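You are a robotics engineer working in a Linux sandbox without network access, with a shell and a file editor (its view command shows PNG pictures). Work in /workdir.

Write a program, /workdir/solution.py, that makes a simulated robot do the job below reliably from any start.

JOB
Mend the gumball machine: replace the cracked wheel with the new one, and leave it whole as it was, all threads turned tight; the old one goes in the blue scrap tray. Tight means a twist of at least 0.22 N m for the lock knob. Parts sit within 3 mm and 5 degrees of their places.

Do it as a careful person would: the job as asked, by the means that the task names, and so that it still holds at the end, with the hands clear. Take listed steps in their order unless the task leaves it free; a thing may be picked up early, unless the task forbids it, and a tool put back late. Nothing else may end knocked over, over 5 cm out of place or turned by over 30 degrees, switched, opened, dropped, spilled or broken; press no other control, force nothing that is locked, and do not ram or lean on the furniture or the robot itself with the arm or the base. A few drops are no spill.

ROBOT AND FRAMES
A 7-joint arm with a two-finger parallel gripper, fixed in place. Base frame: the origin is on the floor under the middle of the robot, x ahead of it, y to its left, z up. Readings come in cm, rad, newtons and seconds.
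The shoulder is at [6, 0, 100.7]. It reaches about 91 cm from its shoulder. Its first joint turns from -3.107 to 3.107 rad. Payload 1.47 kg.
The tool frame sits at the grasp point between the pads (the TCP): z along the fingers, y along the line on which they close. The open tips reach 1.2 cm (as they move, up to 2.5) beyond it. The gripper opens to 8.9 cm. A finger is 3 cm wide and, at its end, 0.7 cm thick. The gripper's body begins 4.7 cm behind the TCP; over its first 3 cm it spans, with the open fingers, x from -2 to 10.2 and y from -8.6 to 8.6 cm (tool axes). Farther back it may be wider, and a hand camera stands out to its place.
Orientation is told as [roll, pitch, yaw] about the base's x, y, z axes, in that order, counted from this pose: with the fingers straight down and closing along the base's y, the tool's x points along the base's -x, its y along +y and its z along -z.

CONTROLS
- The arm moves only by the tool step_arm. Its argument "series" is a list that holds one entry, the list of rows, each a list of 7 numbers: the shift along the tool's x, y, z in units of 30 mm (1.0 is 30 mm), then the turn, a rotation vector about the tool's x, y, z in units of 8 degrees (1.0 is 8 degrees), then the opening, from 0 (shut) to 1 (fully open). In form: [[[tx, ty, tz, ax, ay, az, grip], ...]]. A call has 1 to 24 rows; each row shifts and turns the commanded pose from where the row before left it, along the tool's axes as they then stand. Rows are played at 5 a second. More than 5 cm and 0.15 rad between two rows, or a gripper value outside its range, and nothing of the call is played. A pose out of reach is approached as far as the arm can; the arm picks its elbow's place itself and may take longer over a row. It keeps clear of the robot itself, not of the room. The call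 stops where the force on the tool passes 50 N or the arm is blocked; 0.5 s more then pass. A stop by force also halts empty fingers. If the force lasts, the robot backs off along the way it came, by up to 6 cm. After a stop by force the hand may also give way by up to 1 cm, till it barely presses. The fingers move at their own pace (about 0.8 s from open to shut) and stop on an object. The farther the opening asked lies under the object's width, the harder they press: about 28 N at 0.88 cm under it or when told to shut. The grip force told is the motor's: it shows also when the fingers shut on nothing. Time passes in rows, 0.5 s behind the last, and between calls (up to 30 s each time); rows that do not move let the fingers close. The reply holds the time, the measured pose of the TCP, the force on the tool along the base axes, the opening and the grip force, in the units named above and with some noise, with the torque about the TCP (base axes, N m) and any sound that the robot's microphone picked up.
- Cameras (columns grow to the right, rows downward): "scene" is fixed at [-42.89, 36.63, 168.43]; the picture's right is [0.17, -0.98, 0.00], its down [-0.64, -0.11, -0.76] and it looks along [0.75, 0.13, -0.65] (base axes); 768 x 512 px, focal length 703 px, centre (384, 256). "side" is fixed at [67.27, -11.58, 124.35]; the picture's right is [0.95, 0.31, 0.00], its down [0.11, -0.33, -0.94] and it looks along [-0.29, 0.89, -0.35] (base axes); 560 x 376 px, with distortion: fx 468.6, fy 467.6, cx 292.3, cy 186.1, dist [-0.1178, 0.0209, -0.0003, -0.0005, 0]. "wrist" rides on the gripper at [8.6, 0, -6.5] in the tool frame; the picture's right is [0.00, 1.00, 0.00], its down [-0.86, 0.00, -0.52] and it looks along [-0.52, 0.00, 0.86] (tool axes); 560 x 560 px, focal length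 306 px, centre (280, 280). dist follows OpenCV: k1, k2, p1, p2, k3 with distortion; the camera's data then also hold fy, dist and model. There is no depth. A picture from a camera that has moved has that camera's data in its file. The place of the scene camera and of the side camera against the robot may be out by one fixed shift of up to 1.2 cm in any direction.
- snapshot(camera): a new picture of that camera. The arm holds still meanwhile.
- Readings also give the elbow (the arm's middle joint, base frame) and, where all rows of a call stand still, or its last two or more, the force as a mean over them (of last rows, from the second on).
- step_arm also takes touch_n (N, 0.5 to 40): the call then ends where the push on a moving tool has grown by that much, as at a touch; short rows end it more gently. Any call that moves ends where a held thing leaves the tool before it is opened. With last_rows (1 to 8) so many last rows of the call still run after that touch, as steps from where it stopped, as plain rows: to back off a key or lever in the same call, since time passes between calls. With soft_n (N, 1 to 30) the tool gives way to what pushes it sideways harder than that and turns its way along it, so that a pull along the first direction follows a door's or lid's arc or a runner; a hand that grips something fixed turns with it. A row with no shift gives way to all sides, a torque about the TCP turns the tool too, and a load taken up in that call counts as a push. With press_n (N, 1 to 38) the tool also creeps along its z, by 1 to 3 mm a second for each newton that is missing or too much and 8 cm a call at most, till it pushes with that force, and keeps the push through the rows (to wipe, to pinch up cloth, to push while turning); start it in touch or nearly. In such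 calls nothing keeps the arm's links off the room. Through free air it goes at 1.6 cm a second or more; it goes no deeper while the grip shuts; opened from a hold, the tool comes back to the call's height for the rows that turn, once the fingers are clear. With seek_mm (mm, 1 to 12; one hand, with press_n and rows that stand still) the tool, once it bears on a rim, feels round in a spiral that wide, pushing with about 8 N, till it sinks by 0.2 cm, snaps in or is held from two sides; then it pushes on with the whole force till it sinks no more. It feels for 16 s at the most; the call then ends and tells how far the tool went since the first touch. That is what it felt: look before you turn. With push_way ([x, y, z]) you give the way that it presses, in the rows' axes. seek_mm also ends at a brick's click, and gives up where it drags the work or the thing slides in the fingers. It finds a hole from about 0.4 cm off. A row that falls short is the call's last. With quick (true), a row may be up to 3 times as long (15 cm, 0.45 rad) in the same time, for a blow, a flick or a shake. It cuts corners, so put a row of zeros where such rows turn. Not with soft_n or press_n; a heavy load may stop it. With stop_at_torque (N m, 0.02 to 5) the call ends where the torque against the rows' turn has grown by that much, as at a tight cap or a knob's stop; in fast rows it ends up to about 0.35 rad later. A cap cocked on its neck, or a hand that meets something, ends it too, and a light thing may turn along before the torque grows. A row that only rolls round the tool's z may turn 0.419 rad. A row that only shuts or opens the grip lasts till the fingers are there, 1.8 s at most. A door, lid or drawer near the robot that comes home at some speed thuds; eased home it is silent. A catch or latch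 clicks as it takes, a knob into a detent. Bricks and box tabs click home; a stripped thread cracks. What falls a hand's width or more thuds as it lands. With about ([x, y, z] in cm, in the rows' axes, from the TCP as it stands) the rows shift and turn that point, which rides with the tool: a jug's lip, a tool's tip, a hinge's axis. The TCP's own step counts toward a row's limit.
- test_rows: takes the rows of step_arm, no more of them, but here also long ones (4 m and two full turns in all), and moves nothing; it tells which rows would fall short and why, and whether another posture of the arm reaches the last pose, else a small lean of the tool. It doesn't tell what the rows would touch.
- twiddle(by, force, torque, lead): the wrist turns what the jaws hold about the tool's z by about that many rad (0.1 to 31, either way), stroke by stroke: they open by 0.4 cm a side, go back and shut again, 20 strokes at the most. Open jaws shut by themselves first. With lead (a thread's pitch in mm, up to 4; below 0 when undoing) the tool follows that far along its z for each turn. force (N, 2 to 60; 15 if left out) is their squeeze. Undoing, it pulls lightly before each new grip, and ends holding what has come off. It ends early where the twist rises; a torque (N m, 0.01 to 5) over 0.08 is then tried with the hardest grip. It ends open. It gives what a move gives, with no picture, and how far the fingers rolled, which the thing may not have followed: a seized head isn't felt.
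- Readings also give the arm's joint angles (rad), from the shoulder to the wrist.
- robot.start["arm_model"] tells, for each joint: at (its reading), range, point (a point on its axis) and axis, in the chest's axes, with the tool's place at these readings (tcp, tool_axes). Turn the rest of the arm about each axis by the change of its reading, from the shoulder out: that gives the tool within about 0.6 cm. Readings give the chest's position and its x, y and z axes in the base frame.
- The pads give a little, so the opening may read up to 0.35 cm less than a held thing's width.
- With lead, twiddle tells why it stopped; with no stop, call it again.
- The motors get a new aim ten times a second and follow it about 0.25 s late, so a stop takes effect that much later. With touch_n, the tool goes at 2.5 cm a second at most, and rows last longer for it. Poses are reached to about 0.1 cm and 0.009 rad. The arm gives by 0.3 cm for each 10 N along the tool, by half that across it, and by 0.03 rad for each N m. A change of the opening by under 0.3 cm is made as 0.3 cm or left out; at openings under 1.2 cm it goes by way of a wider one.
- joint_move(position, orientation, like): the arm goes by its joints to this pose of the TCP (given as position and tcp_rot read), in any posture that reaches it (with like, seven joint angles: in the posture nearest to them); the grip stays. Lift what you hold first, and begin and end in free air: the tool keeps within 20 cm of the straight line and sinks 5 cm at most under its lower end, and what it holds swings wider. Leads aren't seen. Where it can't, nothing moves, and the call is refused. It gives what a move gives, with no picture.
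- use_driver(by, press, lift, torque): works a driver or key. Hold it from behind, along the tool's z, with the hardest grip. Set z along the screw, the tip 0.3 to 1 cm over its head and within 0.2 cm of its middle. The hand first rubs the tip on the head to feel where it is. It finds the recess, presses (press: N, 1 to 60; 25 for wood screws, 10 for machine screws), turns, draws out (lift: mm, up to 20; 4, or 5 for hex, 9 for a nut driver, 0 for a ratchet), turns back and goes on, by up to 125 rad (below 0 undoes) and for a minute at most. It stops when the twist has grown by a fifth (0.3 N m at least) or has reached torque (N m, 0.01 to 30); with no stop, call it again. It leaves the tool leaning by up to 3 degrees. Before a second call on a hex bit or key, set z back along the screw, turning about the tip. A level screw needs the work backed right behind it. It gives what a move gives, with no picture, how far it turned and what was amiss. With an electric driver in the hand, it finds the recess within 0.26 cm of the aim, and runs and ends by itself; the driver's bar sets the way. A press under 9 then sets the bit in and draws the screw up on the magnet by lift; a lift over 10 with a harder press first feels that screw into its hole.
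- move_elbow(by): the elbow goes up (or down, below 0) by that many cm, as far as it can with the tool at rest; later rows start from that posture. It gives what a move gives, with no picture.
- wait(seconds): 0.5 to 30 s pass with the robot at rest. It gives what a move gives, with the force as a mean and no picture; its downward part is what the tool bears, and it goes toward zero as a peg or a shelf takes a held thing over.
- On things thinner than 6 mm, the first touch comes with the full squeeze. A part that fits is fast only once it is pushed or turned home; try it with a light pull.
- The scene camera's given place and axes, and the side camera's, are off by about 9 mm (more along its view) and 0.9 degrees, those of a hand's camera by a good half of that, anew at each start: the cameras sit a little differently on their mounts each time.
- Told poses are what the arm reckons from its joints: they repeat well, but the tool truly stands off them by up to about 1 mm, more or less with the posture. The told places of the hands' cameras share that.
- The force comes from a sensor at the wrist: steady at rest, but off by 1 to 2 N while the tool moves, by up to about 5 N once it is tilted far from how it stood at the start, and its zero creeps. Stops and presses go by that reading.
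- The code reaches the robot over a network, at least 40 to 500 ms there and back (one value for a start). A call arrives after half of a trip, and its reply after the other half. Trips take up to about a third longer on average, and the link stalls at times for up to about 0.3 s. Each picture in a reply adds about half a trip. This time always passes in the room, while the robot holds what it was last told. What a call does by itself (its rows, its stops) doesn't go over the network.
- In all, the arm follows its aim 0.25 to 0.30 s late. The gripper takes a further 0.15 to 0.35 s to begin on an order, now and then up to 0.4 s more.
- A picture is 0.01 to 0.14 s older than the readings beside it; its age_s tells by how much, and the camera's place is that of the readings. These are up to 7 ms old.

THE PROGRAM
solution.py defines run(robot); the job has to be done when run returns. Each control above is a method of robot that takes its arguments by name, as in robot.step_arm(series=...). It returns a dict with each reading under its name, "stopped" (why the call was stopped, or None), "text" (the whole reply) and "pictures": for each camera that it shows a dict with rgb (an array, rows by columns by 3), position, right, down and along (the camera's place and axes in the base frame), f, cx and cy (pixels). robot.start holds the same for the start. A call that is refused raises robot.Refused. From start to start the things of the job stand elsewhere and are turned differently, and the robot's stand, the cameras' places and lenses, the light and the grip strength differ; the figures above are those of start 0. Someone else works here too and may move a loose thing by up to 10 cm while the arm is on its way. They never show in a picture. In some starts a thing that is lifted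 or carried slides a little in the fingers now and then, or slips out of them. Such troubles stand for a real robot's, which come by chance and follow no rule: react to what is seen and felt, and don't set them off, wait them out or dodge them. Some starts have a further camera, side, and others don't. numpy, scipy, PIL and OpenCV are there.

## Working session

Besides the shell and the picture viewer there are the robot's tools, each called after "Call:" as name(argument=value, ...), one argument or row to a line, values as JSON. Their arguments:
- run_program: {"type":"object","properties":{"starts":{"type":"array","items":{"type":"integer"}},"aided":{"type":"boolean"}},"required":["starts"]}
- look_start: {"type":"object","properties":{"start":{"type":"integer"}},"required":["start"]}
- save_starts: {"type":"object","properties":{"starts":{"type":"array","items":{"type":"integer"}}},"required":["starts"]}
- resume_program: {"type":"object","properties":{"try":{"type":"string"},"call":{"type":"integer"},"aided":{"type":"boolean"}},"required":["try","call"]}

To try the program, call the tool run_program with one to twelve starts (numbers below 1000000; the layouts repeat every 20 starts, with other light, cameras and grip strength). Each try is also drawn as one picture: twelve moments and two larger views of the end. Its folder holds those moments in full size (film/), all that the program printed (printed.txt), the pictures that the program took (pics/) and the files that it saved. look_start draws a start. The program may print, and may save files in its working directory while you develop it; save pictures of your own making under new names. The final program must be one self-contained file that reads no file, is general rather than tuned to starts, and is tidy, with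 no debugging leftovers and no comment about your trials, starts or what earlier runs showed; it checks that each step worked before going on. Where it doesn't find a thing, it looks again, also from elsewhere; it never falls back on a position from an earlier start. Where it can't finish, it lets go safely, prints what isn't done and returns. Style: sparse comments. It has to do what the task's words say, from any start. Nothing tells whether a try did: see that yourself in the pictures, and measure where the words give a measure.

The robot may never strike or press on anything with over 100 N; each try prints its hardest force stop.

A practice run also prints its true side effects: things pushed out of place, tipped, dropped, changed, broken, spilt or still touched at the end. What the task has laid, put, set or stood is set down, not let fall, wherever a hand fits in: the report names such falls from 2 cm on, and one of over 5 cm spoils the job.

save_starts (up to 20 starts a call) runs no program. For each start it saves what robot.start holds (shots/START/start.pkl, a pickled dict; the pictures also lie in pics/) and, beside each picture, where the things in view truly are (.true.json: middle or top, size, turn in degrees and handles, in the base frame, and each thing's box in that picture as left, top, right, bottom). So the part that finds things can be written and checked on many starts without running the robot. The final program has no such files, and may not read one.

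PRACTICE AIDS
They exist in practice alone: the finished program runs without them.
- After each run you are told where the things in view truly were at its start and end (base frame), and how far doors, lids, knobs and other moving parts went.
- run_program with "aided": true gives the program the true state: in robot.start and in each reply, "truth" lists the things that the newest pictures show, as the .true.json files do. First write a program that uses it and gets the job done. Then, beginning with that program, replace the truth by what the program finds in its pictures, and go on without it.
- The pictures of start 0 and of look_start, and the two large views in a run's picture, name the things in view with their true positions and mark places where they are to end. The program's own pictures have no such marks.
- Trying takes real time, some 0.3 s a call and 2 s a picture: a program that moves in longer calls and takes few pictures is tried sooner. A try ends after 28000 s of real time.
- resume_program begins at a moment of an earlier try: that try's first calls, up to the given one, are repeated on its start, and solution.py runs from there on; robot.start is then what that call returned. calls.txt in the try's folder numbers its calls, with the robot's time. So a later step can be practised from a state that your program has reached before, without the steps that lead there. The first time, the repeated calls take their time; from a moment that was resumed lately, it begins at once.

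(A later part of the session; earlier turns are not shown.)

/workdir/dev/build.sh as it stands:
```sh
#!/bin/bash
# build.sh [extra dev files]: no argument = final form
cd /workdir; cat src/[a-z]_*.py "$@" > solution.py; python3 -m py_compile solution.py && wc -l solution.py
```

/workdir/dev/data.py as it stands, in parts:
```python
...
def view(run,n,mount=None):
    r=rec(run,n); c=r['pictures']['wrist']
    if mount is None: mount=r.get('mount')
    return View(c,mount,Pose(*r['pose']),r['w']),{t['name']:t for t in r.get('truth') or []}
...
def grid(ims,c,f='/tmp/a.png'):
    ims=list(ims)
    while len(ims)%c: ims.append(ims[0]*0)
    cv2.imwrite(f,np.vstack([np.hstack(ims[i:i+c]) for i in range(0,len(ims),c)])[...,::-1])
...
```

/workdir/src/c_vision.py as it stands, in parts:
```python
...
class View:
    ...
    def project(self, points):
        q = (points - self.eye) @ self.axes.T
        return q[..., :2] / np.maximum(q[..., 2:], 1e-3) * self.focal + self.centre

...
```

```bash
cd /workdir && cat dev/tail.py dev/ev.py dev/sub.py dev/data.py
```

```text
# ---- development logging
import pickle as _pk, functools as _ft, time as _time
np.set_printoptions(precision=2, suppress=True, linewidth=200)
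class _D: n=0; truth={}; t=0; depth=0; job=None; first={}
def _tp(name):
    t=_D.truth.get(name)
    if not t: return None
    c=np.array(t.get('centre',t.get('top')),float)
    if 'foot_top_z' in t: c[2]=t['foot_top_z'][0]
    if name=='machine body': y=np.radians(t['yaw']); c[:2]+=0.5*np.array([-np.sin(y),np.cos(y)])
    return c
_N={'lid':'globe lid','globe':'clear globe'}
def _err(name,pose):
    name=_N.get(name,name); c=_tp(name)
    if pose is None: return 'None'
    s='%s sc %.2f yaw %.0f lean %.1f'%(pose.place,pose.score,np.degrees(pose.yaw),np.degrees(pose.lean))
    return s if c is None else s+' ERR %s (true yaw %s tilt %s)'%(pose.place-c,_D.truth[name].get('yaw'),_D.truth[name].get('tilt'))
def _p(*a):
    with open('log.txt','a') as f: print('%4.0f'%_D.t,' '*_D.depth,*a,file=f)
def _tr(r):
    if r.get('truth'): _D.truth.update({t['name']:t for t in r['truth']})
_note=Arm.note
def note(s,r):
    _note(s,r); _D.t=r['time']; _tr(r); s.twist=r['moment'][2]
    snd=[l for l in r['text'].split('\n') if 'sound' in l.lower() or 'heard' in l.lower()]
    _D.g=max(getattr(_D,'g',0),r['gripper_force'])
    if r['stopped'] or snd or np.abs(s.force).max()>4.5: _p('  >',r['position'],'F',r['contact_force'],'w',r['width'],(r['stopped'] or '')[:150],*snd)
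Arm.note=note
def look(s):
    s.rest(); r=s.robot.snapshot(camera='wrist'); _tr(r)
    ok,jpg=cv2.imencode('.png',np.asarray(r['pictures']['wrist']['rgb']))
    j=_D.job
    _pk.dump(dict(pictures={'wrist':{**r['pictures']['wrist'],'rgb':None}},png=jpg,pose=(s.pose.place,s.pose.axes),w=s.width,mount=s.mount.copy(),truth=r.get('truth'),
        held=j.held and (j.held.name,j.hold.place,j.hold.axes),machine=j.machine and j.machine.place),open('s%03d.pkl'%_D.n,'wb')); _p('  look s%d'%_D.n,s.pose.place,'j',np.round(s.joints,1)); _D.n+=1
    return View(r['pictures']['wrist'],s.mount,s.pose,s.width)
Arm.look=look
def _wrap(cls,name,before=None,after=None):
    f=getattr(cls,name,None)
    if f is None: return
    def g(s,*a,**k):
        if cls is Job: _D.job=s
        if before: _p(name,before(s,*a))
        _D.depth+=1
        try: r=f(s,*a,**k)
        finally: _D.depth-=1
        if after: _p(name,'->',after(s,r,*a))
        return r
    setattr(cls,name,g)
for _n in ('take','lay_aside','scrap','put_on','unscrew','thread','recover','screw_on','align','bring_out'): _wrap(Job,_n,lambda s,p,*a:p.name)
_wrap(Job,'hunt',lambda s,n,*a:n)
_wrap(Job,'tighten',lambda s:'')
_wrap(Job,'let_go',lambda s:'')
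_wrap(Job,'sits_well',None,lambda s,r,p:r)
_wrap(Job,'survey',None,lambda s,r:'%s mount %s'%(_err('machine body',s.machine),np.r_[s.arm.mount[:3],s.arm.mount[3:]*100]))
_wrap(Job,'note_machine',None,lambda s,r,v:'%s %s'%(r,_err('machine body',s.machine)))
_wrap(Job,'note_part',None,lambda s,r,v,p,*a:'%s %s %s'%(r,p.name,_err(p.name,p.pose)))
_wrap(Job,'note_tray',None,lambda s,r,v:'%s %s'%(r,_err('blue scrap tray',s.tray)))
def _hold(s,r,v):
    p=s.arm.pose@s.hold; p.score=rate([v],s.held.shape,p); return 'hold %s %s'%(s.hold.place,_err(s.held.name,p))
_wrap(Job,'note_hold',None,_hold)
_wrap(Job,'see_seated',None,lambda s,r,v,p:'%s %s'%(p.name,_err(p.name,r)))
_wrap(Job,'grasp',None,lambda s,r,p:'%s w %s F %s hold %s g %s'%(r,s.arm.width,s.arm.force,s.hold and s.hold.place,_D.g))
_wrap(Job,'find_spot',None,lambda s,r,p:r)
_wrap(Job,'release',lambda s:'%s F %s'%(_err(s.held.name,s.arm.pose@s.hold),s.arm.force))
_wrap(Arm,'feel_for_hole',lambda s:s.pose.place,lambda s,r:s.pose.place)

_roll=Arm.roll
def roll(s,a,*w,**k):
    r=_roll(s,a,*w,**k)
    kn=_D.truth.get('lock knob',{}); m=_D.truth.get('machine body',{})
    if s.opening==0: _p('  roll %.2f T %.2f'%(r,s.twist),'z',s.pose.place[2],'F',s.force,'k',kn.get('yaw'),kn.get('foot_top_z',[0])[0],'m',m.get('yaw'),m.get('tilt') or '')
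    return r
Arm.roll=roll
_fin=Table.finish
def finish(s,c):
    _fin(s,c); _pk.dump((s.middle,s.bare,s.margins,s.walls,c),open('table.pkl','wb'))
Table.finish=finish
"""events in logs: moved things, slips, hunts, seeks"""
import sys,re,glob,numpy as np
for d in sorted(glob.glob(f'/workdir/runs/{int(sys.argv[1]):03d}_*'),key=lambda s:int(s.split('start')[1])):
    out=[]; last={}
    for l in open(d+'/log.txt'):
        t=l.split()[0]
        m=re.search(r'(note_part -> True|release) ?(\D*?) ?\[([^\]]*)\]',l)
        if l.split()[1:2]==['take']: cur=' '.join(l.split()[2:])
        if m and m[1]!='release':
            p=np.array(m[3].split(),float)
            if m[2] in last and np.hypot(*(p-last[m[2]])[:2])>0.6: out.append('%s:%s moved %.1f'%(t,m[2],np.hypot(*(p-last[m[2]])[:2])))
            last[m[2]]=p
        for k in ('recover','hunt','feel_for_hole [','sits_well -> False','grasp -> False','align','let_go','sound','heard'):
            if k in l: out.append(t+':'+' '.join(l.split()[1:])[:34].split('[')[0].strip())
    g=re.findall(r' g ([\d.]+)',open(d+'/log.txt').read())
    print(d.split('start')[1],'g',g and g[-1],'|','; '.join(out)[:420])
def sub(f,a,b):
    f=f if '/' in f else __import__('glob').glob(f'/workdir/src/{f}_*.py')[0]
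    s=open(f).read(); assert s.count(a)==1,(f,a,s.count(a)); open(f,'w').write(s.replace(a,b))
def cut(f,a,z,b):
    """replace from the start of a up to (not including) z"""
    f=f if '/' in f else __import__('glob').glob(f'/workdir/src/{f}_*.py')[0]
    s=open(f).read(); assert s.count(a)==1,(f,a,s.count(a)); i=s.index(a); j=s.index(z,i+1) if z else len(s); open(f,'w').write(s[:i]+b+s[j:])
import sys,glob,pickle,importlib,time,numpy as np,cv2
exec(compile(''.join(open(f).read() for f in sorted(glob.glob('/workdir/src/[a-z]_*.py'))),'sol','exec'),globals())
np.set_printoptions(precision=2,suppress=True,linewidth=170)
def rdir(run):
    a,_,b=str(run).partition('_'); return glob.glob(f'/workdir/runs/{int(a):03d}_*'+(f'start{b}' if b else ''))[0]
def rec(run,n):
    r=pickle.load(open(f'{rdir(run)}/s{n:03d}.pkl','rb'))
    if 'png' in r: r['pictures']['wrist']['rgb']=cv2.imdecode(r['png'],1)
    return r
def view(run,n,mount=None):
    r=rec(run,n); c=r['pictures']['wrist']
    if mount is None: mount=r.get('mount')
    return View(c,mount,Pose(*r['pose']),r['w']),{t['name']:t for t in r.get('truth') or []}
def overlay(v,shape,pose,size=450,pad=12,color=(0,255,0)):
    _,uv,n,_=edges_in(v,shape,pose)
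    if len(uv)==0: return cv2.resize(v.rgb,(size,size))
    lo,hi=uv.min(0)-pad,uv.max(0)+pad; c=(lo+hi)/2; k=size/(hi-lo).max()
    M=np.array([[k,0,size/2-k*c[0]],[0,k,size/2-k*c[1]]]); im=cv2.warpAffine(v.rgb,M,(size,size),flags=cv2.INTER_CUBIC)
    for p in uv@M[:,:2].T+M[:,2]: cv2.circle(im,(int(p[0]*8),int(p[1]*8)),7,color,-1,cv2.LINE_AA,3)
    return im
def grid(ims,c,f='/tmp/a.png'):
    ims=list(ims)
    while len(ims)%c: ims.append(ims[0]*0)
    cv2.imwrite(f,np.vstack([np.hstack(ims[i:i+c]) for i in range(0,len(ims),c)])[...,::-1])
def label(im,t): cv2.putText(im,str(t),(3,16),0,.5,(0,0,0),3); cv2.putText(im,str(t),(3,16),0,.5,(255,255,0),1); return im
def tplace(t):
    c=np.array(t.get('centre',t.get('top')),float)
    if 'foot_top_z' in t: c[2]=t['foot_top_z'][0]
    if t['name']=='machine body': y=np.radians(t['yaw']); c[:2]+=0.5*np.array([-np.sin(y),np.cos(y)])
    return c
```

```bash
cd /workdir && sed -n 290,378p src/f_job.py; dev/build.sh dev/tail.py
```

```text
            raise Trouble("the machine could not be measured")
        self.machine = calibrate(views, sightings, shape, self.arm.mount)
        self.machine.axes = np.eye(3)

        def notice_tray(view):
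            self.tray = find_tray(view, self.machine.place[2], self.machine.place, 50)
            return self.tray is not None

        if not notice_tray(afar):
            self.hunt("blue tray", self.machine.place, notice_tray)
        between = (self.machine.place + 2 * self.tray.place) / 3
        behind = self.machine.place + 12 * unit(self.machine.place - between)
        extra.append(self.view_from(looking_at(behind + 6 * radial(bearing(behind - SHOULDER)), 38, 1.05, 0.4, 0.1)))
        extra.append(self.view_from(looking_at(between, 42, 1.05, 0.4, 0.1)))
        self.note_tray(extra[-1])
        self.new.pose = Pose(between)
        if not self.note_part(extra[-1], self.new, 30):
            self.hunt("new wheel", between, lambda view: self.note_part(view, self.new, 40))
        self.table = Table(self.machine.place)
        for view in extra:
            view.aim(self.arm.mount)
            self.table.add(view, self.columns())
        self.table.finish(self.columns())

    # Taking and leaving parts.

    def check_grip(self):
        if self.held and self.arm.width < 0.5 * self.held.hub:
            part, self.held = self.held, None
            part.pose = self.arm.pose @ self.hold
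            raise Slipped(f"the {part.name} slipped out of the fingers")

    def hover_at_machine(self, part):
        """Measure a seated part and stand over it; tells the yaw to take it with."""
        yaw = self.best_yaw(part, *self.yaws_at(part, None))
        view, first = self.view_machine(part, yaw), part.pose is None
        part.pose = Pose(self.on_machine(part.seat), np.eye(3) if first else turn(part.pose.yaw * UP))
        if part.shape.holes:
            part.pose.axes = self.see_seated(view, part).axes
        if first:
            part.home_yaw = part.pose.yaw
        if part is not self.knob:
            self.travel(within_reach(part.grip(self.on_machine(ROD_TOP + 5 - part.hold), yaw)))
        return yaw

    def hover_at_table(self, part):
        """Measure a loose part and stand over it; tells the yaw to take it with, or None if it has moved."""
        yaws, merits = self.yaws_at(part, part.pose.place)
        if part is not self.old and part.tilt == part.usual_tilt:
            ends, end_merits = self.yaws_at(part, None)
            merits += (end_merits - self.askew(part, part.pose.yaw + ends - yaws[:, None])).max(1)
        yaw, was = self.best_yaw(part, yaws, merits), part.pose.place
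        view = self.view_from(part.grip(was + max(CRUISE - part.hold + 3, 4) * UP - 6 * part.tilt * radial(yaw), yaw))
        if not self.note_part(view, part):
            self.hunt_part(part)
        elif apart(was, part.pose.place) < 1.5:
            self.travel(within_reach(part.grip(part.pose.place + 4.5 * UP, yaw)))
            if self.note_part(self.arm.look(), part) and apart(was, part.pose.place) < 1.5:
                return yaw
        return None

    def reach_for(self, part):
        """Bring the open fingers round a part's hub."""
        arm = self.arm
        arm.opening = part.opening
        for _ in range(6):
            yaw = self.hover_at_machine(part) if part.seated else self.hover_at_table(part)
            if yaw is None:
                continue
            was, grip = part.pose.place, part.grip(part.pose.place, yaw)
            above = grip.shifted(min(2.0, FULL_REACH - stretch(grip.place, grip.axes) + 1) * UP)
            if arm.line(above, 0.5, touch_n=8) and arm.line(grip, 0.5, touch_n=5):
                if part.seated or not self.note_part(arm.look(), part) or apart(was, part.pose.place) < 0.15:
                    return
                if apart(was, part.pose.place) < 0.8 and arm.line(part.grip(part.pose.place, yaw), 0.3, touch_n=5):
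                    return
            self.withdraw(part)
        raise Trouble(f"the fingers did not get round the {part.name}")

    def see_seated(self, view, part):
        """The pose of a part on the machine, as the picture has it."""
        shape = Shape(part.shape.profiles, part.shape.rims, part.shape.solids
                      + [(a, b, low - part.seat, high - part.seat) for a, b, low, high in BODY.solids[-1:]],
                      part.shape.holes)
        return search(view, shape, lattice(self.on_machine(part.seat), 0.15, 0.1, 0.6), UPRIGHT)

    def withdraw(self, part):
        """Rise straight off a part, with the fingers open."""
        clear = self.on_machine(ROD_TOP + 5.2)[2] if part.seated else self.arm.aim.place[2] + 4.5
1492 solution.py
```

Call:
run_program(
  starts=[25,28,29,31,34,26,27,30,32,33,35,36],
  aided=true,
)

```text
start 25: the program ran to its end; ended at 696 s after 440 calls; force stops 0; side effects: none; picture: runs/036_start25/film.png
truly, at the start (base frame, cm): new wheel middle [36.2, 36.0, 75.0], turned -44.0 degrees; baffle plate middle [49.5, 29.0, 81.5], turned -45.0 degrees; clear globe middle [49.5, 29.0, 85.9], turned -45.0 degrees; globe lid middle [49.5, 29.0, 91.3], turned -45.0 degrees; lock knob middle [49.5, 29.0, 93.4], turned -45.0 degrees; cracked wheel middle [49.5, 29.0, 79.6], turned -45.0 degrees; blue scrap tray top [33.4, 52.8, 74.4], turned -20.0 degrees; drawer lock key middle [44.9, -20.4, 82.8], turned to 0.0 degrees (shut 0.0, open 90.0); coin middle [53.7, -22.9, 82.1], turned 81.0 degrees; machine body middle [49.1, 28.6, 83.7], turned -45.0 degrees; coin middle [49.3, -25.5, 82.3], turned -117.0 degrees; coin middle [50.0, -26.6, 82.1], turned -81.0 degrees; coin middle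 [46.6, -28.4, 82.3], turned 45.0 degrees; coin middle [51.1, -27.4, 82.3], turned -62.0 degrees; minus key middle [66.3, -25.5, 92.7], slid to -0.0 (shut 0.0, open 0.3); void key middle [65.1, -26.7, 92.7], slid to -0.0 (shut 0.0, open 0.3)
truly, at the end (base frame, cm): new wheel middle [49.5, 29.1, 79.6], turned -46.0 degrees; baffle plate middle [49.5, 29.0, 81.5], turned -44.0 degrees; clear globe middle [49.5, 29.1, 85.9], turned -45.0 degrees; globe lid middle [49.5, 29.1, 91.3], turned -51.0 degrees; lock knob middle [49.5, 29.0, 93.4], turned 98.0 degrees; cracked wheel middle [33.9, 53.0, 75.4], turned -16.0 degrees; blue scrap tray top [33.4, 52.8, 74.4], turned -20.0 degrees; machine body middle [49.1, 28.6, 83.7], turned -45.0 degrees; blue scrap tray middle [33.4, 52.8, 75.1], turned -20.0 degrees
truly, parts that move: drawer lock key turns from 0 (shut) to 90 (open) degrees: 0 at the start, 0 to 0 on the way, 0 at the end; minus key slides from 0 (shut) to 3 (open) mm: -0 at the start, -0 to -0 on the way, -0 at the end; void key slides from 0 (shut) to 3 (open) mm: -0 at the start, -0 to -0 on the way, -0 at the end
The machine is mended.

start 28: the program ran to its end; ended at 735 s after 474 calls; force stops 0; side effects: none; picture: runs/036_start28/film.png
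truly, at the start (base frame, cm): new wheel middle [46.4, 42.3, 75.0], turned -47.0 degrees; baffle plate middle [49.5, 29.0, 81.5], turned -45.0 degrees; clear globe middle [49.5, 29.0, 85.9], turned -45.0 degrees; globe lid middle [49.5, 29.0, 91.3], turned -45.0 degrees; lock knob middle [49.5, 29.0, 93.4], turned -45.0 degrees; cracked wheel middle [49.5, 29.0, 79.6], turned -45.0 degrees; blue scrap tray top [33.1, 53.0, 74.4], turned -22.0 degrees; machine body middle [49.1, 28.6, 83.7], turned -45.0 degrees
truly, at the end (base frame, cm): new wheel middle [49.4, 29.0, 79.6], turned -44.0 degrees; baffle plate middle [49.4, 29.1, 81.5], turned -44.0 degrees; clear globe middle [49.5, 29.1, 85.9], turned -44.0 degrees; globe lid middle [49.4, 29.0, 91.3], turned -45.0 degrees; lock knob middle [49.4, 29.0, 93.4], turned 86.0 degrees; cracked wheel middle [33.4, 53.1, 75.4], turned -14.0 degrees; blue scrap tray top [33.1, 53.0, 74.4], turned -22.0 degrees; machine body middle [49.0, 28.6, 83.7], turned -44.0 degrees; blue scrap tray middle [33.1, 53.0, 75.1], turned -22.0 degrees
The machine is mended.

start 29: the program ran to its end; ended at 707 s after 486 calls; force stops 0; side effects: none; picture: runs/036_start29/film.png
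truly, at the start (base frame, cm): new wheel middle [35.3, 58.6, 75.0], turned -72.0 degrees; baffle plate middle [46.0, 46.7, 81.5], turned -45.0 degrees; clear globe middle [46.0, 46.7, 85.9], turned -45.0 degrees; globe lid middle [46.0, 46.7, 91.3], turned -45.0 degrees; lock knob middle [46.0, 46.7, 93.4], turned -45.0 degrees; cracked wheel middle [46.0, 46.7, 79.6], turned -45.0 degrees; blue scrap tray top [19.6, 66.5, 74.4], turned -48.0 degrees; drawer lock key middle [41.4, -2.8, 82.8], turned to 0.0 degrees (shut 0.0, open 90.0); coin middle [42.6, -9.1, 82.1], turned 79.0 degrees; coin middle [45.8, -7.8, 82.3], turned -117.0 degrees; coin middle [43.1, -10.7, 82.3], turned 45.0 degrees; coin middle [50.2, -5.2, 82.1], turned 81.0 degrees; coin middle [46.5, -9.0, 82.1], turned -81.0 degrees
truly, at the end (base frame, cm): new wheel middle [46.0, 46.7, 79.6], turned -44.0 degrees; baffle plate middle [46.0, 46.6, 81.5], turned -46.0 degrees; clear globe middle [46.0, 46.7, 85.9], turned -45.0 degrees; globe lid middle [46.0, 46.7, 91.3], turned -45.0 degrees; lock knob middle [46.0, 46.7, 93.4], turned 60.0 degrees; cracked wheel middle [19.8, 66.5, 75.4], turned -25.0 degrees; blue scrap tray top [19.6, 66.5, 74.4], turned -48.0 degrees; machine body middle [45.6, 46.3, 83.7], turned -45.0 degrees
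truly, parts that move: drawer lock key turns from 0 (shut) to 90 (open) degrees: 0 at the start, 0 to 0 on the way, 0 at the end; minus key slides from 0 (shut) to 3 (open) mm: -0 at the start, -0 to -0 on the way, -0 at the end; void key slides from 0 (shut) to 3 (open) mm: -0 at the start, -0 to -0 on the way, -0 at the end; escape key slides from 0 (shut) to 3 (open) mm: -0 at the start, -0 to -0 on the way, -0 at the end; refund key slides from 0 (shut) to 3 (open) mm: -0 at the start, -0 to -0 on the way, -0 at the end
Once more: the cracked wheel slipped out of the fingers.
The machine is mended.

start 31: the program ran to its end; ended at 725 s after 460 calls; force stops 0; side effects: none; picture: runs/036_start31/film.png
truly, at the start (base frame, cm): new wheel middle [18.7, 43.2, 75.0], turned -180.0 degrees; baffle plate middle [38.9, 32.5, 81.5], turned -45.0 degrees; clear globe middle [38.9, 32.5, 85.9], turned -45.0 degrees; globe lid middle [38.9, 32.5, 91.3], turned -45.0 degrees; lock knob middle [38.9, 32.5, 93.4], turned -45.0 degrees; cracked wheel middle [38.9, 32.5, 79.6], turned -45.0 degrees; blue scrap tray top [26.7, 54.4, 74.4], turned -48.0 degrees; minus key middle [55.7, -22.0, 92.7], slid to -0.0 (shut 0.0, open 0.3); void key middle [54.5, -23.2, 92.7], slid to -0.0 (shut 0.0, open 0.3); escape key middle [57.0, -23.3, 93.1], slid to -0.0 (shut 0.0, open 0.3); refund key middle [55.8, -24.5, 93.1], slid to -0.0 (shut 0.0, open 0.3); paid in key middle [58.3, -24.6, 93.6], slid to -0.0 (shut 0.0, open 0.3); number 0 key middle [51.8, -25.8, 92.7], slid to -0.0 (shut 0.0, open 0.3); paid out key middle [57.1, -25.8, 93.6], slid to -0.0 (shut 0.0, open 0.3); number 1 key middle [53.8, -26.5, 93.2], slid to -0.0 (shut 0.0,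 open 0.3); hash key middle [59.7, -25.9, 94.1], slid to -0.0 (shut 0.0, open 0.3)
truly, at the end (base frame, cm): new wheel middle [38.9, 32.5, 79.6], turned -164.0 degrees; baffle plate middle [38.9, 32.5, 81.5], turned -45.0 degrees; clear globe middle [38.8, 32.5, 85.9], turned -44.0 degrees; globe lid middle [38.9, 32.5, 91.3], turned -43.0 degrees; lock knob middle [38.9, 32.5, 93.4], turned 90.0 degrees; cracked wheel middle [26.9, 54.4, 75.4], turned -25.0 degrees; blue scrap tray top [26.7, 54.4, 74.4], turned -48.0 degrees; machine body middle [38.5, 32.1, 83.7], turned -45.0 degrees; blue scrap tray middle [26.7, 54.4, 75.1], turned -48.0 degrees
truly, parts that move: minus key slides from 0 (shut) to 3 (open) mm: -0 at the start, -0 to -0 on the way, -0 at the end; void key slides from 0 (shut) to 3 (open) mm: -0 at the start, -0 to -0 on the way, -0 at the end; escape key slides from 0 (shut) to 3 (open) mm: -0 at the start, -0 to -0 on the way, -0 at the end; refund key slides from 0 (shut) to 3 (open) mm: -0 at the start, -0 to -0 on the way, -0 at the end; paid in key slides from 0 (shut) to 3 (open) mm: -0 at the start, -0 to -0 on the way, -0 at the end; number 0 key slides from 0 (shut) to 3 (open) mm: -0 at the start, -0 to -0 on the way, -0 at the end; paid out key slides from 0 (shut) to 3 (open) mm: -0 at the start, -0 to -0 on the way, -0 at the end; number 1 key slides from 0 (shut) to 3 (open) mm: -0 at the start, -0 to -0 on the way, -0 at the end
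The machine is mended.

start 34: the program ran to its end; ended at 435 s after 223 calls; force stops 0; side effects: none; picture: runs/036_start34/film.png
truly, at the start (base frame, cm): new wheel middle [27.0, 45.4, 75.0], turned 114.0 degrees; baffle plate middle [35.3, 36.1, 81.5], turned -45.0 degrees; clear globe middle [35.3, 36.1, 85.9], turned -45.0 degrees; globe lid middle [35.3, 36.1, 91.3], turned -45.0 degrees; lock knob middle [35.3, 36.1, 93.4], turned -45.0 degrees; cracked wheel middle [35.3, 36.1, 79.6], turned -45.0 degrees; blue scrap tray top [15.7, 62.1, 74.4], turned -55.0 degrees; machine body middle [35.0, 35.7, 83.7], turned -45.0 degrees
truly, at the end (base frame, cm): new wheel middle [27.0, 45.4, 75.0], turned 114.0 degrees; baffle plate middle [35.4, 36.1, 81.5], turned -45.0 degrees; clear globe middle [35.4, 36.1, 85.9], turned -43.0 degrees; globe lid middle [1.4, 63.1, 75.0], turned -1.0 degrees; lock knob middle [21.4, 40.1, 75.0], turned -170.0 degrees; cracked wheel middle [35.4, 36.1, 79.6], turned -45.0 degrees; blue scrap tray top [15.7, 62.1, 74.4], turned -55.0 degrees; gumball machine leaflet middle [53.6, 68.9, 87.3], turned -42.0 degrees; machine body middle [35.0, 35.7, 83.7], turned -45.0 degrees
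truly, parts that move: minus key slides from 0 (shut) to 3 (open) mm: -0 at the start, -0 to -0 on the way, -0 at the end
Once more: the globe slipped out of the fingers.
Stopped: the fingers did not get round the globe. Not done: take the globe off; take the baffle plate off; lay the cracked wheel in the tray; fit the new wheel; fit the baffle plate; fit the globe; fit the lid; screw the lock knob on; tighten the lock knob; look the machine over.

start 26: the program ran to its end; ended at 718 s after 447 calls; force stops 0; side effects: none; picture: runs/036_start26/film.png
truly, at the start (base frame, cm): new wheel middle [25.4, 56.8, 75.0], turned -77.0 degrees; baffle plate middle [35.3, 43.1, 81.5], turned -45.0 degrees; clear globe middle [35.3, 43.1, 85.9], turned -45.0 degrees; globe lid middle [35.3, 43.1, 91.3], turned -45.0 degrees; lock knob middle [35.3, 43.1, 93.4], turned -45.0 degrees; cracked wheel middle [35.3, 43.1, 79.6], turned -45.0 degrees; blue scrap tray top [8.7, 63.5, 74.4], turned -44.0 degrees; drawer lock key middle [30.8, -6.3, 82.8], turned to 0.0 degrees (shut 0.0, open 90.0); minus key middle [52.2, -11.4, 92.7], slid to -0.0 (shut 0.0, open 0.3); void key middle [51.0, -12.6, 92.7], slid to -0.0 (shut 0.0, open 0.3); number 0 key middle [48.3, -15.2, 92.7], slid to -0.0 (shut 0.0, open 0.3); double zero key middle [46.5, -17.1, 92.7], slid to -0.0 (shut 0.0, open 0.3); escape key middle [53.5, -12.7, 93.1], slid to -0.0 (shut 0.0, open 0.3); refund key middle [52.3, -13.9, 93.1], slid to -0.0 (shut 0.0, open 0.3); number 1 key middle [50.2, -15.9, 93.2], slid to -0.0 (shut 0.0, open 0.3); department 1 key middle [44.2, -19.3, 92.7], slid to -0.0 (shut 0.0, open 0.3)
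truly, at the end (base frame, cm): new wheel middle [35.3, 43.1, 79.6], turned -163.0 degrees; baffle plate middle [35.3, 43.0, 81.5], turned -45.0 degrees; clear globe middle [35.3, 43.0, 85.9], turned -45.0 degrees; globe lid middle [35.4, 43.1, 91.3], turned -46.0 degrees; lock knob middle [35.3, 43.1, 93.4], turned 51.0 degrees; cracked wheel middle [9.1, 63.7, 75.4], turned -18.0 degrees; blue scrap tray top [8.7, 63.5, 74.4], turned -44.0 degrees; machine body middle [35.0, 42.7, 83.7], turned -45.0 degrees
truly, parts that move: drawer lock key turns from 0 (shut) to 90 (open) degrees: 0 at the start, 0 to 0 on the way, 0 at the end; minus key slides from 0 (shut) to 3 (open) mm: -0 at the start, -0 to -0 on the way, -0 at the end; void key slides from 0 (shut) to 3 (open) mm: -0 at the start, -0 to -0 on the way, -0 at the end; number 0 key slides from 0 (shut) to 3 (open) mm: -0 at the start, -0 to -0 on the way, -0 at the end; double zero key slides from 0 (shut) to 3 (open) mm: -0 at the start, -0 to -0 on the way, -0 at the end; escape key slides from 0 (shut) to 3 (open) mm: -0 at the start, -0 to -0 on the way, -0 at the end; refund key slides from 0 (shut) to 3 (open) mm: -0 at the start, -0 to -0 on the way, -0 at the end; number 1 key slides from 0 (shut) to 3 (open) mm: -0 at the start, -0 to -0 on the way, -0 at the end
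The machine is mended.

start 27: the program ran to its end; ended at 602 s after 355 calls; force stops 0; side effects: none; picture: runs/036_start27/film.png
truly, at the start (base frame, cm): new wheel middle [34.7, 52.2, 75.0], turned 113.0 degrees; baffle plate middle [42.4, 43.1, 81.5], turned -45.0 degrees; clear globe middle [42.4, 43.1, 85.9], turned -45.0 degrees; globe lid middle [42.4, 43.1, 91.3], turned -45.0 degrees; lock knob middle [42.4, 43.1, 93.4], turned -45.0 degrees; cracked wheel middle [42.4, 43.1, 79.6], turned -45.0 degrees; blue scrap tray top [26.0, 67.1, 74.4], turned -10.0 degrees; drawer lock key middle [37.8, -6.3, 82.8], turned to 0.0 degrees (shut 0.0, open 90.0); coin middle [41.1, -10.6, 82.1], turned -58.0 degrees; coin middle [46.7, -8.8, 82.1], turned 81.0 degrees; coin middle [42.3, -11.3, 82.3], turned -117.0 degrees; coin middle [39.1, -12.6, 82.1], turned 79.0 degrees; minus key middle [59.3, -11.4, 92.7], slid to -0.0 (shut 0.0, open 0.3); void key middle [58.0, -12.6, 92.7], slid to -0.0 (shut 0.0, open 0.3); coin middle [42.9, -12.5, 82.1], turned -81.0 degrees; number 0 key middle [55.4, -15.2, 92.7], slid to -0.0 (shut 0.0, open 0.3)
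truly, at the end (base frame, cm): new wheel middle [42.4, 43.2, 79.6], turned 76.0 degrees; baffle plate middle [42.4, 43.2, 81.5], turned -45.0 degrees; clear globe middle [42.5, 43.0, 85.9], turned -44.0 degrees; globe lid middle [42.4, 43.1, 91.3], turned -38.0 degrees; lock knob middle [21.4, 51.0, 75.3], turned 156.0 degrees; cracked wheel middle [26.3, 67.4, 75.4], turned -21.0 degrees; blue scrap tray top [26.0, 67.1, 74.4], turned -10.0 degrees; blue scrap tray middle [26.0, 67.1, 75.1], turned -10.0 degrees; machine body middle [42.0, 42.8, 83.7], turned -45.0 degrees
truly, parts that move: drawer lock key turns from 0 (shut) to 90 (open) degrees: 0 at the start, 0 to 0 on the way, 0 at the end; minus key slides from 0 (shut) to 3 (open) mm: -0 at the start, -0 to -0 on the way, -0 at the end; void key slides from 0 (shut) to 3 (open) mm: -0 at the start, -0 to -0 on the way, -0 at the end; number 0 key slides from 0 (shut) to 3 (open) mm: -0 at the start, -0 to -0 on the way, -0 at the end
Once more: the lock knob slipped out of the fingers.
Stopped: there is no room for the hand at the lock knob. Not done: screw the lock knob on; tighten the lock knob; look the machine over.

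start 30: the program ran to its end; ended at 250 s after 154 calls; force stops 0; side effects: none; picture: runs/036_start30/film.png
truly, at the start (base frame, cm): new wheel middle [36.3, 62.8, 75.0], turned -57.0 degrees; baffle plate middle [46.0, 53.7, 81.5], turned -45.0 degrees; clear globe middle [46.0, 53.7, 85.9], turned -45.0 degrees; globe lid middle [46.0, 53.7, 91.3], turned -45.0 degrees; lock knob middle [46.0, 53.7, 93.4], turned -45.0 degrees; cracked wheel middle [46.0, 53.7, 79.6], turned -45.0 degrees; blue scrap tray top [29.6, 77.8, 74.4], turned -52.0 degrees
truly, at the end (base frame, cm): new wheel middle [36.3, 62.8, 75.0], turned -57.0 degrees; baffle plate middle [46.0, 53.7, 81.5], turned -45.0 degrees; clear globe middle [46.0, 53.7, 85.9], turned -48.0 degrees; globe lid middle [33.1, 54.8, 75.0], turned -24.0 degrees; lock knob middle [27.9, 61.8, 75.0], turned 132.0 degrees; cracked wheel middle [46.0, 53.7, 79.6], turned -45.0 degrees; blue scrap tray top [29.6, 77.8, 74.4], turned -52.0 degrees; machine body middle [45.6, 53.3, 83.7], turned -45.0 degrees; blue scrap tray middle [29.6, 77.8, 75.1], turned -52.0 degrees
Once more: the globe slipped out of the fingers.
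Stopped: there is no room for the hand at the globe. Not done: take the globe off; take the baffle plate off; lay the cracked wheel in the tray; fit the new wheel; fit the baffle plate; fit the globe; fit the lid; screw the lock knob on; tighten the lock knob; look the machine over.

start 32: the program ran to its end; ended at 687 s after 450 calls; force stops 0; side effects: none; picture: runs/036_start32/film.png
truly, at the start (base frame, cm): new wheel middle [28.9, 60.1, 75.0], turned -49.0 degrees; baffle plate middle [38.9, 46.7, 81.5], turned -45.0 degrees; clear globe middle [38.9, 46.7, 85.9], turned -45.0 degrees; globe lid middle [38.9, 46.7, 91.3], turned -45.0 degrees; lock knob middle [38.9, 46.7, 93.4], turned -45.0 degrees; cracked wheel middle [38.9, 46.7, 79.6], turned -45.0 degrees; blue scrap tray top [19.5, 72.6, 74.4], turned -61.0 degrees; machine body middle [38.5, 46.3, 83.7], turned -45.0 degrees; drawer lock key middle [34.3, -2.8, 82.8], turned to 0.0 degrees (shut 0.0, open 90.0)
truly, at the end (base frame, cm): new wheel middle [38.9, 46.7, 79.6], turned -45.0 degrees; baffle plate middle [38.8, 46.6, 81.5], turned -45.0 degrees; clear globe middle [38.9, 46.7, 85.9], turned -45.0 degrees; globe lid middle [38.9, 46.7, 91.3], turned -47.0 degrees; lock knob middle [38.9, 46.7, 93.4], turned 72.0 degrees; cracked wheel middle [19.6, 72.6, 75.4], turned -21.0 degrees; blue scrap tray top [19.5, 72.6, 74.4], turned -61.0 degrees; machine body middle [38.5, 46.3, 83.7], turned -45.0 degrees
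truly, parts that move: drawer lock key turns from 0 (shut) to 90 (open) degrees: 0 at the start, 0 to 0 on the way, 0 at the end; minus key slides from 0 (shut) to 3 (open) mm: -0 at the start, -0 to -0 on the way, -0 at the end; void key slides from 0 (shut) to 3 (open) mm: -0 at the start, -0 to -0 on the way, -0 at the end; escape key slides from 0 (shut) to 3 (open) mm: -0 at the start, -0 to -0 on the way, -0 at the end
The machine is mended.

start 33: the program ran to its end; ended at 757 s after 471 calls; force stops 0; side effects: none; picture: runs/036_start33/film.png
truly, at the start (base frame, cm): new wheel middle [29.3, 55.0, 75.0], turned -147.0 degrees; baffle plate middle [38.9, 46.7, 81.5], turned -45.0 degrees; clear globe middle [38.9, 46.7, 85.9], turned -45.0 degrees; globe lid middle [38.9, 46.7, 91.3], turned -45.0 degrees; lock knob middle [38.9, 46.7, 93.4], turned -45.0 degrees; cracked wheel middle [38.9, 46.7, 79.6], turned -45.0 degrees; blue scrap tray top [15.6, 66.1, 74.4], turned -44.0 degrees; machine body middle [38.5, 46.3, 83.7], turned -45.0 degrees
truly, at the end (base frame, cm): new wheel middle [38.9, 46.7, 79.6], turned -162.0 degrees; baffle plate middle [38.8, 46.7, 81.5], turned -46.0 degrees; clear globe middle [38.9, 46.8, 85.9], turned -45.0 degrees; globe lid middle [38.9, 46.7, 91.3], turned -45.0 degrees; lock knob middle [38.9, 46.7, 93.4], turned 104.0 degrees; cracked wheel middle [15.8, 66.2, 75.4], turned -19.0 degrees; blue scrap tray top [15.6, 66.1, 74.4], turned -44.0 degrees; machine body middle [38.5, 46.3, 83.7], turned -45.0 degrees
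The machine is mended.

start 35: the program ran to its end; ended at 693 s after 457 calls; force stops 0; side effects: none; picture: runs/036_start35/film.png
truly, at the start (base frame, cm): new wheel middle [32.2, 58.3, 75.0], turned -32.0 degrees; baffle plate middle [35.3, 43.1, 81.5], turned -45.0 degrees; clear globe middle [35.3, 43.1, 85.9], turned -45.0 degrees; globe lid middle [35.3, 43.1, 91.3], turned -45.0 degrees; lock knob middle [35.3, 43.1, 93.4], turned -45.0 degrees; cracked wheel middle [35.3, 43.1, 79.6], turned -45.0 degrees; blue scrap tray top [10.0, 62.4, 74.4], turned -36.0 degrees
truly, at the end (base frame, cm): new wheel middle [35.5, 43.0, 79.6], turned -47.0 degrees; baffle plate middle [35.5, 43.0, 81.5], turned -48.0 degrees; clear globe middle [35.5, 42.9, 85.9], turned -55.0 degrees; globe lid middle [35.5, 43.0, 91.3], turned -52.0 degrees; lock knob middle [35.5, 43.0, 93.4], turned 69.0 degrees; cracked wheel middle [10.1, 62.4, 75.4], turned -19.0 degrees; blue scrap tray top [10.0, 62.4, 74.4], turned -36.0 degrees; machine body middle [35.1, 42.6, 83.7], turned -47.0 degrees
The machine is mended.

start 36: the program ran to its end; ended at 246 s after 144 calls; force stops 0; side effects: none; picture: runs/036_start36/film.png
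truly, at the start (base frame, cm): new wheel middle [30.7, 41.4, 75.0], turned -42.0 degrees; baffle plate middle [46.0, 32.5, 81.5], turned -45.0 degrees; clear globe middle [46.0, 32.5, 85.9], turned -45.0 degrees; globe lid middle [46.0, 32.5, 91.3], turned -45.0 degrees; lock knob middle [46.0, 32.5, 93.4], turned -45.0 degrees; cracked wheel middle [46.0, 32.5, 79.6], turned -45.0 degrees; blue scrap tray top [26.6, 58.0, 74.4], turned -59.0 degrees
truly, at the end (base frame, cm): new wheel middle [30.7, 41.4, 75.0], turned -42.0 degrees; baffle plate middle [45.8, 32.5, 81.5], turned -43.0 degrees; clear globe middle [41.0, 47.5, 78.9], turned -31.0 degrees; globe lid middle [11.9, 59.5, 75.0], turned 2.0 degrees; lock knob middle [21.9, 46.5, 75.0], turned -141.0 degrees; cracked wheel middle [45.8, 32.5, 79.6], turned -43.0 degrees; blue scrap tray top [26.6, 58.0, 74.4], turned -59.0 degrees; machine body middle [45.4, 32.1, 83.7], turned -43.0 degrees; blue scrap tray middle [26.6, 58.0, 75.1], turned -59.0 degrees; gumball machine leaflet middle [61.4, 63.3, 87.3], turned -30.0 degrees; folded orange t-shirt middle [20.2, 80.2, 77.1], turned -44.0 degrees
Stopped: the arm did not get where it should (stopped in row 7: the held thing left the tool; the commanded pose is now the measured one). Not done: take the globe off; take the baffle plate off; lay the cracked wheel in the tray; fit the new wheel; fit the baffle plate; fit the globe; fit the lid; screw the lock knob on; tighten the lock knob; look the machine over.
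```

```bash
cd /workdir && python3 dev/ev.py 36; for s in 34; do echo == $s; awk '/take globe/{f=1} f' runs/036_start$s/log.txt | cut -c1-230 | head -60; done
```

```text
25 g 21.7 | 475:feel_for_hole; 529:feel_for_hole
26 g 28.7 | 341:feel_for_hole; 492:feel_for_hole
27 g 29.0 | 563:feel_for_hole; 594:recover lock knob; 598:hunt lock knob; 602:lock knob moved 15.3; 602:let_go
28 g 26.7 | 405:feel_for_hole; 431:align baffle plate
29 g 28.9 | 292:recover cracked wheel; 420:align baffle plate; 517:feel_for_hole
30 g 22.7 | 242:recover globe; 246:hunt globe; 250:let_go
31 g 28.6 | 371:align new wheel; 521:feel_for_hole; 571:feel_for_hole
32 g 28.7 | 341:feel_for_hole; 488:feel_for_hole
33 g 28.5 | 393:align new wheel; 555:feel_for_hole
34 g 28.5 | 237:recover globe; 241:hunt globe; 290:hunt globe; 320:globe moved 33.5; 329:hunt globe; 339:globe moved 2.5; 349:hunt globe; 358:globe moved 1.5; 368:hunt globe; 377:globe moved 1.4; 387:hunt globe; 406:hunt globe; 425:hunt globe; 434:globe moved 1.2; 434:let_go
35 g 28.7 | 345:feel_for_hole; 491:feel_for_hole
36 g 28.3 | 238:let_go
== 34
 214  take globe
 220     look s13 [32.36 35.62 99.92] j [ 0.5 -0.3  0.5  2.3 -0.1  0.9 -2.3]
 220   note_machine -> True [35.4  36.28 73.96] sc 0.58 yaw -0 lean 0.0 ERR [ 0.05  0.23 -0.04] (true yaw -45.0 tilt 0)
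 228   grasp -> True w 5.17 F [ 0.3 -0.7  2.7] hold [ 3.59 -0.   10.74] g 28.5
 230     > [35.12, 36.23, 95.89] F [0.1, 0.3, -0.1] w 4.11 stopped in row 8: the held thing left the tool; the commanded pose is now the measured one
 237  recover globe
 241   hunt globe
 245      look s14 [ 26.48  32.65 101.33] j [ 0.6 -0.4  0.3  2.3  0.1  1.1 -2.6]
 245    note_part -> False globe [35.39 36.37 94.51] sc 0.00 yaw 0 lean 0.0 ERR [-0.01  0.27 13.51] (true yaw -43.0 tilt 0)
 254      look s15 [ 28.05  42.68 101.31] j [ 0.6  0.   0.6  1.9 -0.1  1.3 -1.2]
 254    note_part -> False globe [35.39 36.37 94.51] sc 0.00 yaw 0 lean 0.0 ERR [-0.01  0.27 13.51] (true yaw -43.0 tilt 0)
 261      look s16 [ 15.02  40.4  101.29] j [ 0.8 -0.3  0.5  2.2  0.1  1.1 -2.6]
 261    note_part -> False globe [35.39 36.37 94.51] sc 0.00 yaw 0 lean 0.0 ERR [-0.01  0.27 13.51] (true yaw -43.0 tilt 0)
 266      look s17 [  9.9   28.78 101.37] j [ 0.8 -0.8  0.5  2.5  0.3  1.4 -2.2]
 266    note_part -> False globe [35.39 36.37 94.51] sc 0.00 yaw 0 lean 0.0 ERR [-0.01  0.27 13.51] (true yaw -43.0 tilt 0)
 271      look s18 [ 28.96  19.15 101.32] j [ 0.6 -0.7  0.1  2.5  0.   1.2 -2.5]
 271    note_part -> False globe [35.39 36.37 94.51] sc 0.00 yaw 0 lean 0.0 ERR [-0.01  0.27 13.51] (true yaw -43.0 tilt 0)
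 282      look s19 [ 25.96  56.47 101.34] j [ 0.8  0.5  0.6  1.3 -0.4  1.4 -1.4]
 282    note_part -> False globe [35.39 36.37 94.51] sc 0.00 yaw 0 lean 0.0 ERR [-0.01  0.27 13.51] (true yaw -43.0 tilt 0)
 282    note_part -> True globe [44.65 31.54 73.96] sc 0.36 yaw -0 lean 0.0 ERR [ 9.25 -4.56 -7.04] (true yaw -43.0 tilt 0)
 282  take globe
 290     look s20 [42.19 31.65 89.29] j [ 0.3  0.   0.4  2.3 -0.5  0.6 -2. ]
 290   note_part -> False globe [44.65 31.54 73.96] sc 0.36 yaw -0 lean 0.0 ERR [ 9.25 -4.56 -7.04] (true yaw -43.0 tilt 0)
 290   hunt globe
 296      look s21 [ 35.07  29.76 101.29] j [ 0.4 -0.3  0.3  2.2  0.   1.1 -2.6]
 296    note_part -> False globe [44.65 31.54 73.96] sc 0.36 yaw -0 lean 0.0 ERR [ 9.25 -4.56 -7.04] (true yaw -43.0 tilt 0)
 302      look s22 [ 38.73  39.28 101.33] j [ 0.5  0.2  0.5  1.7 -0.2  1.3 -1.2]
 302    note_part -> False globe [44.65 31.54 73.96] sc 0.36 yaw -0 lean 0.0 ERR [ 9.25 -4.56 -7.04] (true yaw -43.0 tilt 0)
 310      look s23 [ 15.07  40.49 101.33] j [ 0.8 -0.3  0.5  2.2  0.1  1.1 -2.6]
 310    note_part -> False globe [44.65 31.54 73.96] sc 0.36 yaw -0 lean 0.0 ERR [ 9.25 -4.56 -7.04] (true yaw -43.0 tilt 0)
 314      look s24 [  9.96  28.73 101.26] j [ 0.8 -0.8  0.6  2.5  0.3  1.4 -2.2]
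 314    note_part -> False globe [44.65 31.54 73.96] sc 0.36 yaw -0 lean 0.0 ERR [ 9.25 -4.56 -7.04] (true yaw -43.0 tilt 0)
 320      look s25 [ 28.95  19.21 101.22] j [ 0.5 -0.7  0.2  2.5  0.   1.2 -2.5]
 320    note_part -> True globe [64.77 58.28 73.96] sc 0.25 yaw -0 lean 0.0 ERR [29.37 22.18 -7.04] (true yaw -43.0 tilt 0)
 320  bring_out globe
 320   take globe
 329      look s26 [60.75 54.39 89.21] j [ 1.   0.8 -0.2  1.5  0.6  0.1 -0.5]
 329    note_part -> False globe [64.77 58.28 73.96] sc 0.25 yaw -0 lean 0.0 ERR [29.37 22.18 -7.04] (true yaw -43.0 tilt 0)
 329    hunt globe
 339       look s27 [ 55.43  55.67 101.32] j [ 0.8  0.6  0.1  1.2 -0.2  0.9 -2.5]
 339     note_part -> True globe [63.86 55.96 73.96] sc 0.25 yaw -0 lean 0.0 ERR [28.46 19.86 -7.04] (true yaw -43.0 tilt 0)
 349      look s28 [59.76 52.14 89.39] j [ 0.9  0.7 -0.1  1.7  0.6  0.  -0.5]
 349    note_part -> False globe [63.86 55.96 73.96] sc 0.25 yaw -0 lean 0.0 ERR [28.46 19.86 -7.04] (true yaw -43.0 tilt 0)
 349    hunt globe
 358       look s29 [ 54.44  53.47 101.4 ] j [ 0.8  0.6  0.1  1.2 -0.2  1.  -2.5]
 358     note_part -> True globe [65.27 55.49 73.96] sc 0.25 yaw 0 lean 0.0 ERR [29.87 19.39 -7.04] (true yaw -43.0 tilt 0)
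 368      look s30 [61.14 51.62 89.3 ] j [ 0.9  0.7 -0.1  1.6  0.6  0.  -0.4]
 368    note_part -> False globe [65.27 55.49 73.96] sc 0.25 yaw 0 lean 0.0 ERR [29.87 19.39 -7.04] (true yaw -43.0 tilt 0)
 368    hunt globe
 377       look s31 [ 55.85  53.12 101.35] j [ 0.7  0.6  0.2  1.2 -0.2  1.  -2.5]
 377     note_part -> True globe [63.89 55.71 73.96] sc 0.26 yaw 0 lean 0.0 ERR [28.49 19.61 -7.04] (true yaw -43.0 tilt 0)
 387      look s32 [59.8  51.95 89.33] j [ 0.9  0.7 -0.1  1.7  0.5 -0.  -0.4]
 387    note_part -> False globe [63.89 55.71 73.96] sc 0.26 yaw 0 lean 0.0 ERR [28.49 19.61 -7.04] (true yaw -43.0 tilt 0)
 387    hunt globe
 396       look s33 [ 54.48  53.17 101.34] j [ 0.7  0.6  0.2  1.2 -0.2  1.  -2.5]
 396     note_part -> True globe [63.9  55.7  73.96] sc 0.26 yaw 0 lean 0.0 ERR [28.5  19.6  -7.04] (true yaw -43.0 tilt 0)
 406      look s34 [59.83 51.85 89.28] j [ 0.9  0.7 -0.1  1.7  0.5 -0.  -0.4]
 406    note_part -> False globe [63.9  55.7  73.96] sc 0.26 yaw 0 lean 0.0 ERR [28.5  19.6  -7.04] (true yaw -43.0 tilt 0)
 406    hunt globe
 415       look s35 [ 54.51  53.16 101.31] j [ 0.7  0.6  0.2  1.2 -0.2  1.  -2.5]
```

```bash
cd /workdir && for s in 30 36; do echo == $s; awk '/take globe/{f=1} f' runs/036_start$s/log.txt | cut -c1-230 | head -50; done; echo == 27;  awk '/take lock knob/{f=1} f' runs/036_start27/log.txt | cut -c1-230 | head -60
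```

```text
== 30
 218  take globe
 223     look s13 [ 43.1   52.48 100.06] j [ 0.5  0.4  0.6  1.6 -0.6  1.  -2.2]
 223   note_machine -> True [46.03 53.74 73.95] sc 0.73 yaw -0 lean 0.0 ERR [ 0.07  0.08 -0.05] (true yaw -45.0 tilt 0)
 233   grasp -> True w 5.16 F [1.2 0.6 2.6] hold [ 3.53  0.   10.81] g 22.7
 235     > [45.65, 53.6, 96.61] F [-0.1, 0.2, 0.0] w 3.96 stopped in row 9: the held thing left the tool; the commanded pose is now the measured one
 242  recover globe
 246   hunt globe
 250      look s14 [ 37.26  49.64 101.3 ] j [ 0.5  0.4  0.7  1.5 -0.3  1.3 -2.4]
 250    note_part -> True globe [70.22 72.17 73.95] sc 0.31 yaw -0 lean 0.0 ERR [24.22 18.47 -7.05] (true yaw -48.0 tilt 0)
 250  take globe
 250  bring_out globe
 250   take globe
 250  let_go 
== 36
 214  take globe
 218     look s13 [ 42.79  32.63 100.34] j [ 0.3 -0.1  0.5  2.2 -0.3  0.9 -2.2]
 218   note_machine -> True [45.9  32.49 74.08] sc 0.68 yaw -0 lean 0.0 ERR [0.16 0.02 0.08] (true yaw -43.0 tilt 0)
 226   grasp -> True w 5.08 F [ 0.   0.2 -0.1] hold [ 3.6  -0.   10.76] g 28.3
 234  lay_aside globe
 234   find_spot -> [41.02 47.53 74.08]
 238     > [40.68, 47.38, 90.0] F [-0.4, 0.3, 0.0] w 4.0 stopped in row 7: the held thing left the tool; the commanded pose is now the measured one
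 238  let_go 
 238   lay_aside globe
 238    find_spot -> [41.02 47.53 74.08]
 240      look s14 [40.68 47.38 89.98] j [ 0.5  0.3  0.5  1.9 -0.6  0.8 -1.9]
 240    note_hold -> hold [ 3.6  -0.   10.76] [41.02 47.44 78.64] sc 0.08 yaw 14 lean 0.2 ERR [ 0.02 -0.06  4.64] (true yaw -31.0 tilt 0)
== 27
 577  take lock knob
 581     look s48 [22.32 53.11 88.94] j [ 0.7  0.4  0.7  1.8 -0.3  1.  -1.4]
 581   note_part -> True lock knob [22.3  53.07 73.88] sc 0.52 yaw -125 lean 0.0 ERR [ 0.   -0.13 -0.12] (true yaw 136.0 tilt 0)
 584     look s49 [22.33 53.12 81.16] j [ 0.7  0.6  0.6  1.9 -0.4  0.8 -1.3]
 584   note_part -> True lock knob [22.32 53.1  73.88] sc 0.63 yaw -125 lean 0.0 ERR [ 0.02 -0.1  -0.12] (true yaw 136.0 tilt 0)
 590     look s50 [22.31 53.14 76.64] j [ 0.8  0.7  0.6  1.9 -0.5  0.8 -1.3]
 590   note_part -> True lock knob [22.3  53.08 73.88] sc 0.68 yaw -125 lean 0.0 ERR [ 0.   -0.12 -0.12] (true yaw 136.0 tilt 0)
 592   grasp -> True w 2.63 F [ 0.3 -0.1  0.1] hold [-0.02 -0.    2.77] g 29.0
 594     > [22.25, 53.15, 79.69] F [0.3, -0.1, -0.2] w 0.0 stopped in row 3: the held thing left the tool; the commanded pose is now the measured one
 594  recover lock knob
 598   hunt lock knob
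 602      look s51 [ 15.27  46.33 101.17] j [ 0.5 -0.1  0.9  2.   0.1  1.1 -2.6]
 602    note_part -> True lock knob [26.48 67.8  74.28] sc 0.42 yaw -125 lean 0.0 ERR [ 5.08 16.8   0.78] (true yaw 156.0 tilt 85)
 602  take lock knob
 602  bring_out lock knob
 602   take lock knob
 602  let_go 
```

```bash
cd /workdir && python3 dev/ev.py 35 | grep -E "^(34|24|29|31)"; cat > /tmp/v.py <<'E'
import sys; sys.path.insert(0,'dev')
from data import *
v,t=view('36_27',51); print(t['lock knob'])
uv=v.project(np.array(t['lock knob']['centre']))
x,y=uv.astype(int)
a=cv2.resize(v.rgb[y-30:y+30,x-30:x+30],(560,560),interpolation=cv2.INTER_CUBIC)
v2,t2=view('36_27',49); print(t2['lock knob'])
v3,t3=view('36_27',50)
grid([v.rgb,a,v2.rgb,v3.rgb],2)
E
python3 /tmp/v.py
```

```text
24 g 28.7 | 316:recover cracked wheel; 417:sits_well -> False; 605:feel_for_hole; 626:lock knob moved 0.8; 639:lock knob moved 0.8; 675:feel_for_hole
29 g 28.7 | 220:hunt globe; 286:recover cracked wheel; 386:grasp -> False w 3.2 F; 390:baffle plate moved 9.7; 390:let_go
31 g 28.7 | 227:hunt globe; 391:feel_for_hole; 426:hunt globe; 434:hunt globe; 442:hunt globe; 452:hunt globe; 461:hunt globe; 464:let_go
34 g 28.7 | 248:hunt globe; 412:feel_for_hole; 479:feel_for_hole; 506:sits_well -> False; 574:hunt globe; 612:hunt globe; 655:hunt globe; 695:hunt globe; 735:hunt globe; 775:hunt globe; 810:let_go
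{'name': 'lock knob', 'centre': [21.4, 51.0, 75.3], 'size': [2.7, 2.7, 2.0], 'yaw': 156.0, 'tilt': 85, 'foot_top_z': [73.5, 77.1]}
{'name': 'lock knob', 'centre': [22.3, 53.2, 75.0], 'size': [2.7, 2.7, 2.0], 'yaw': 136.0, 'tilt': 0, 'foot_top_z': [74.0, 76.0]}
```

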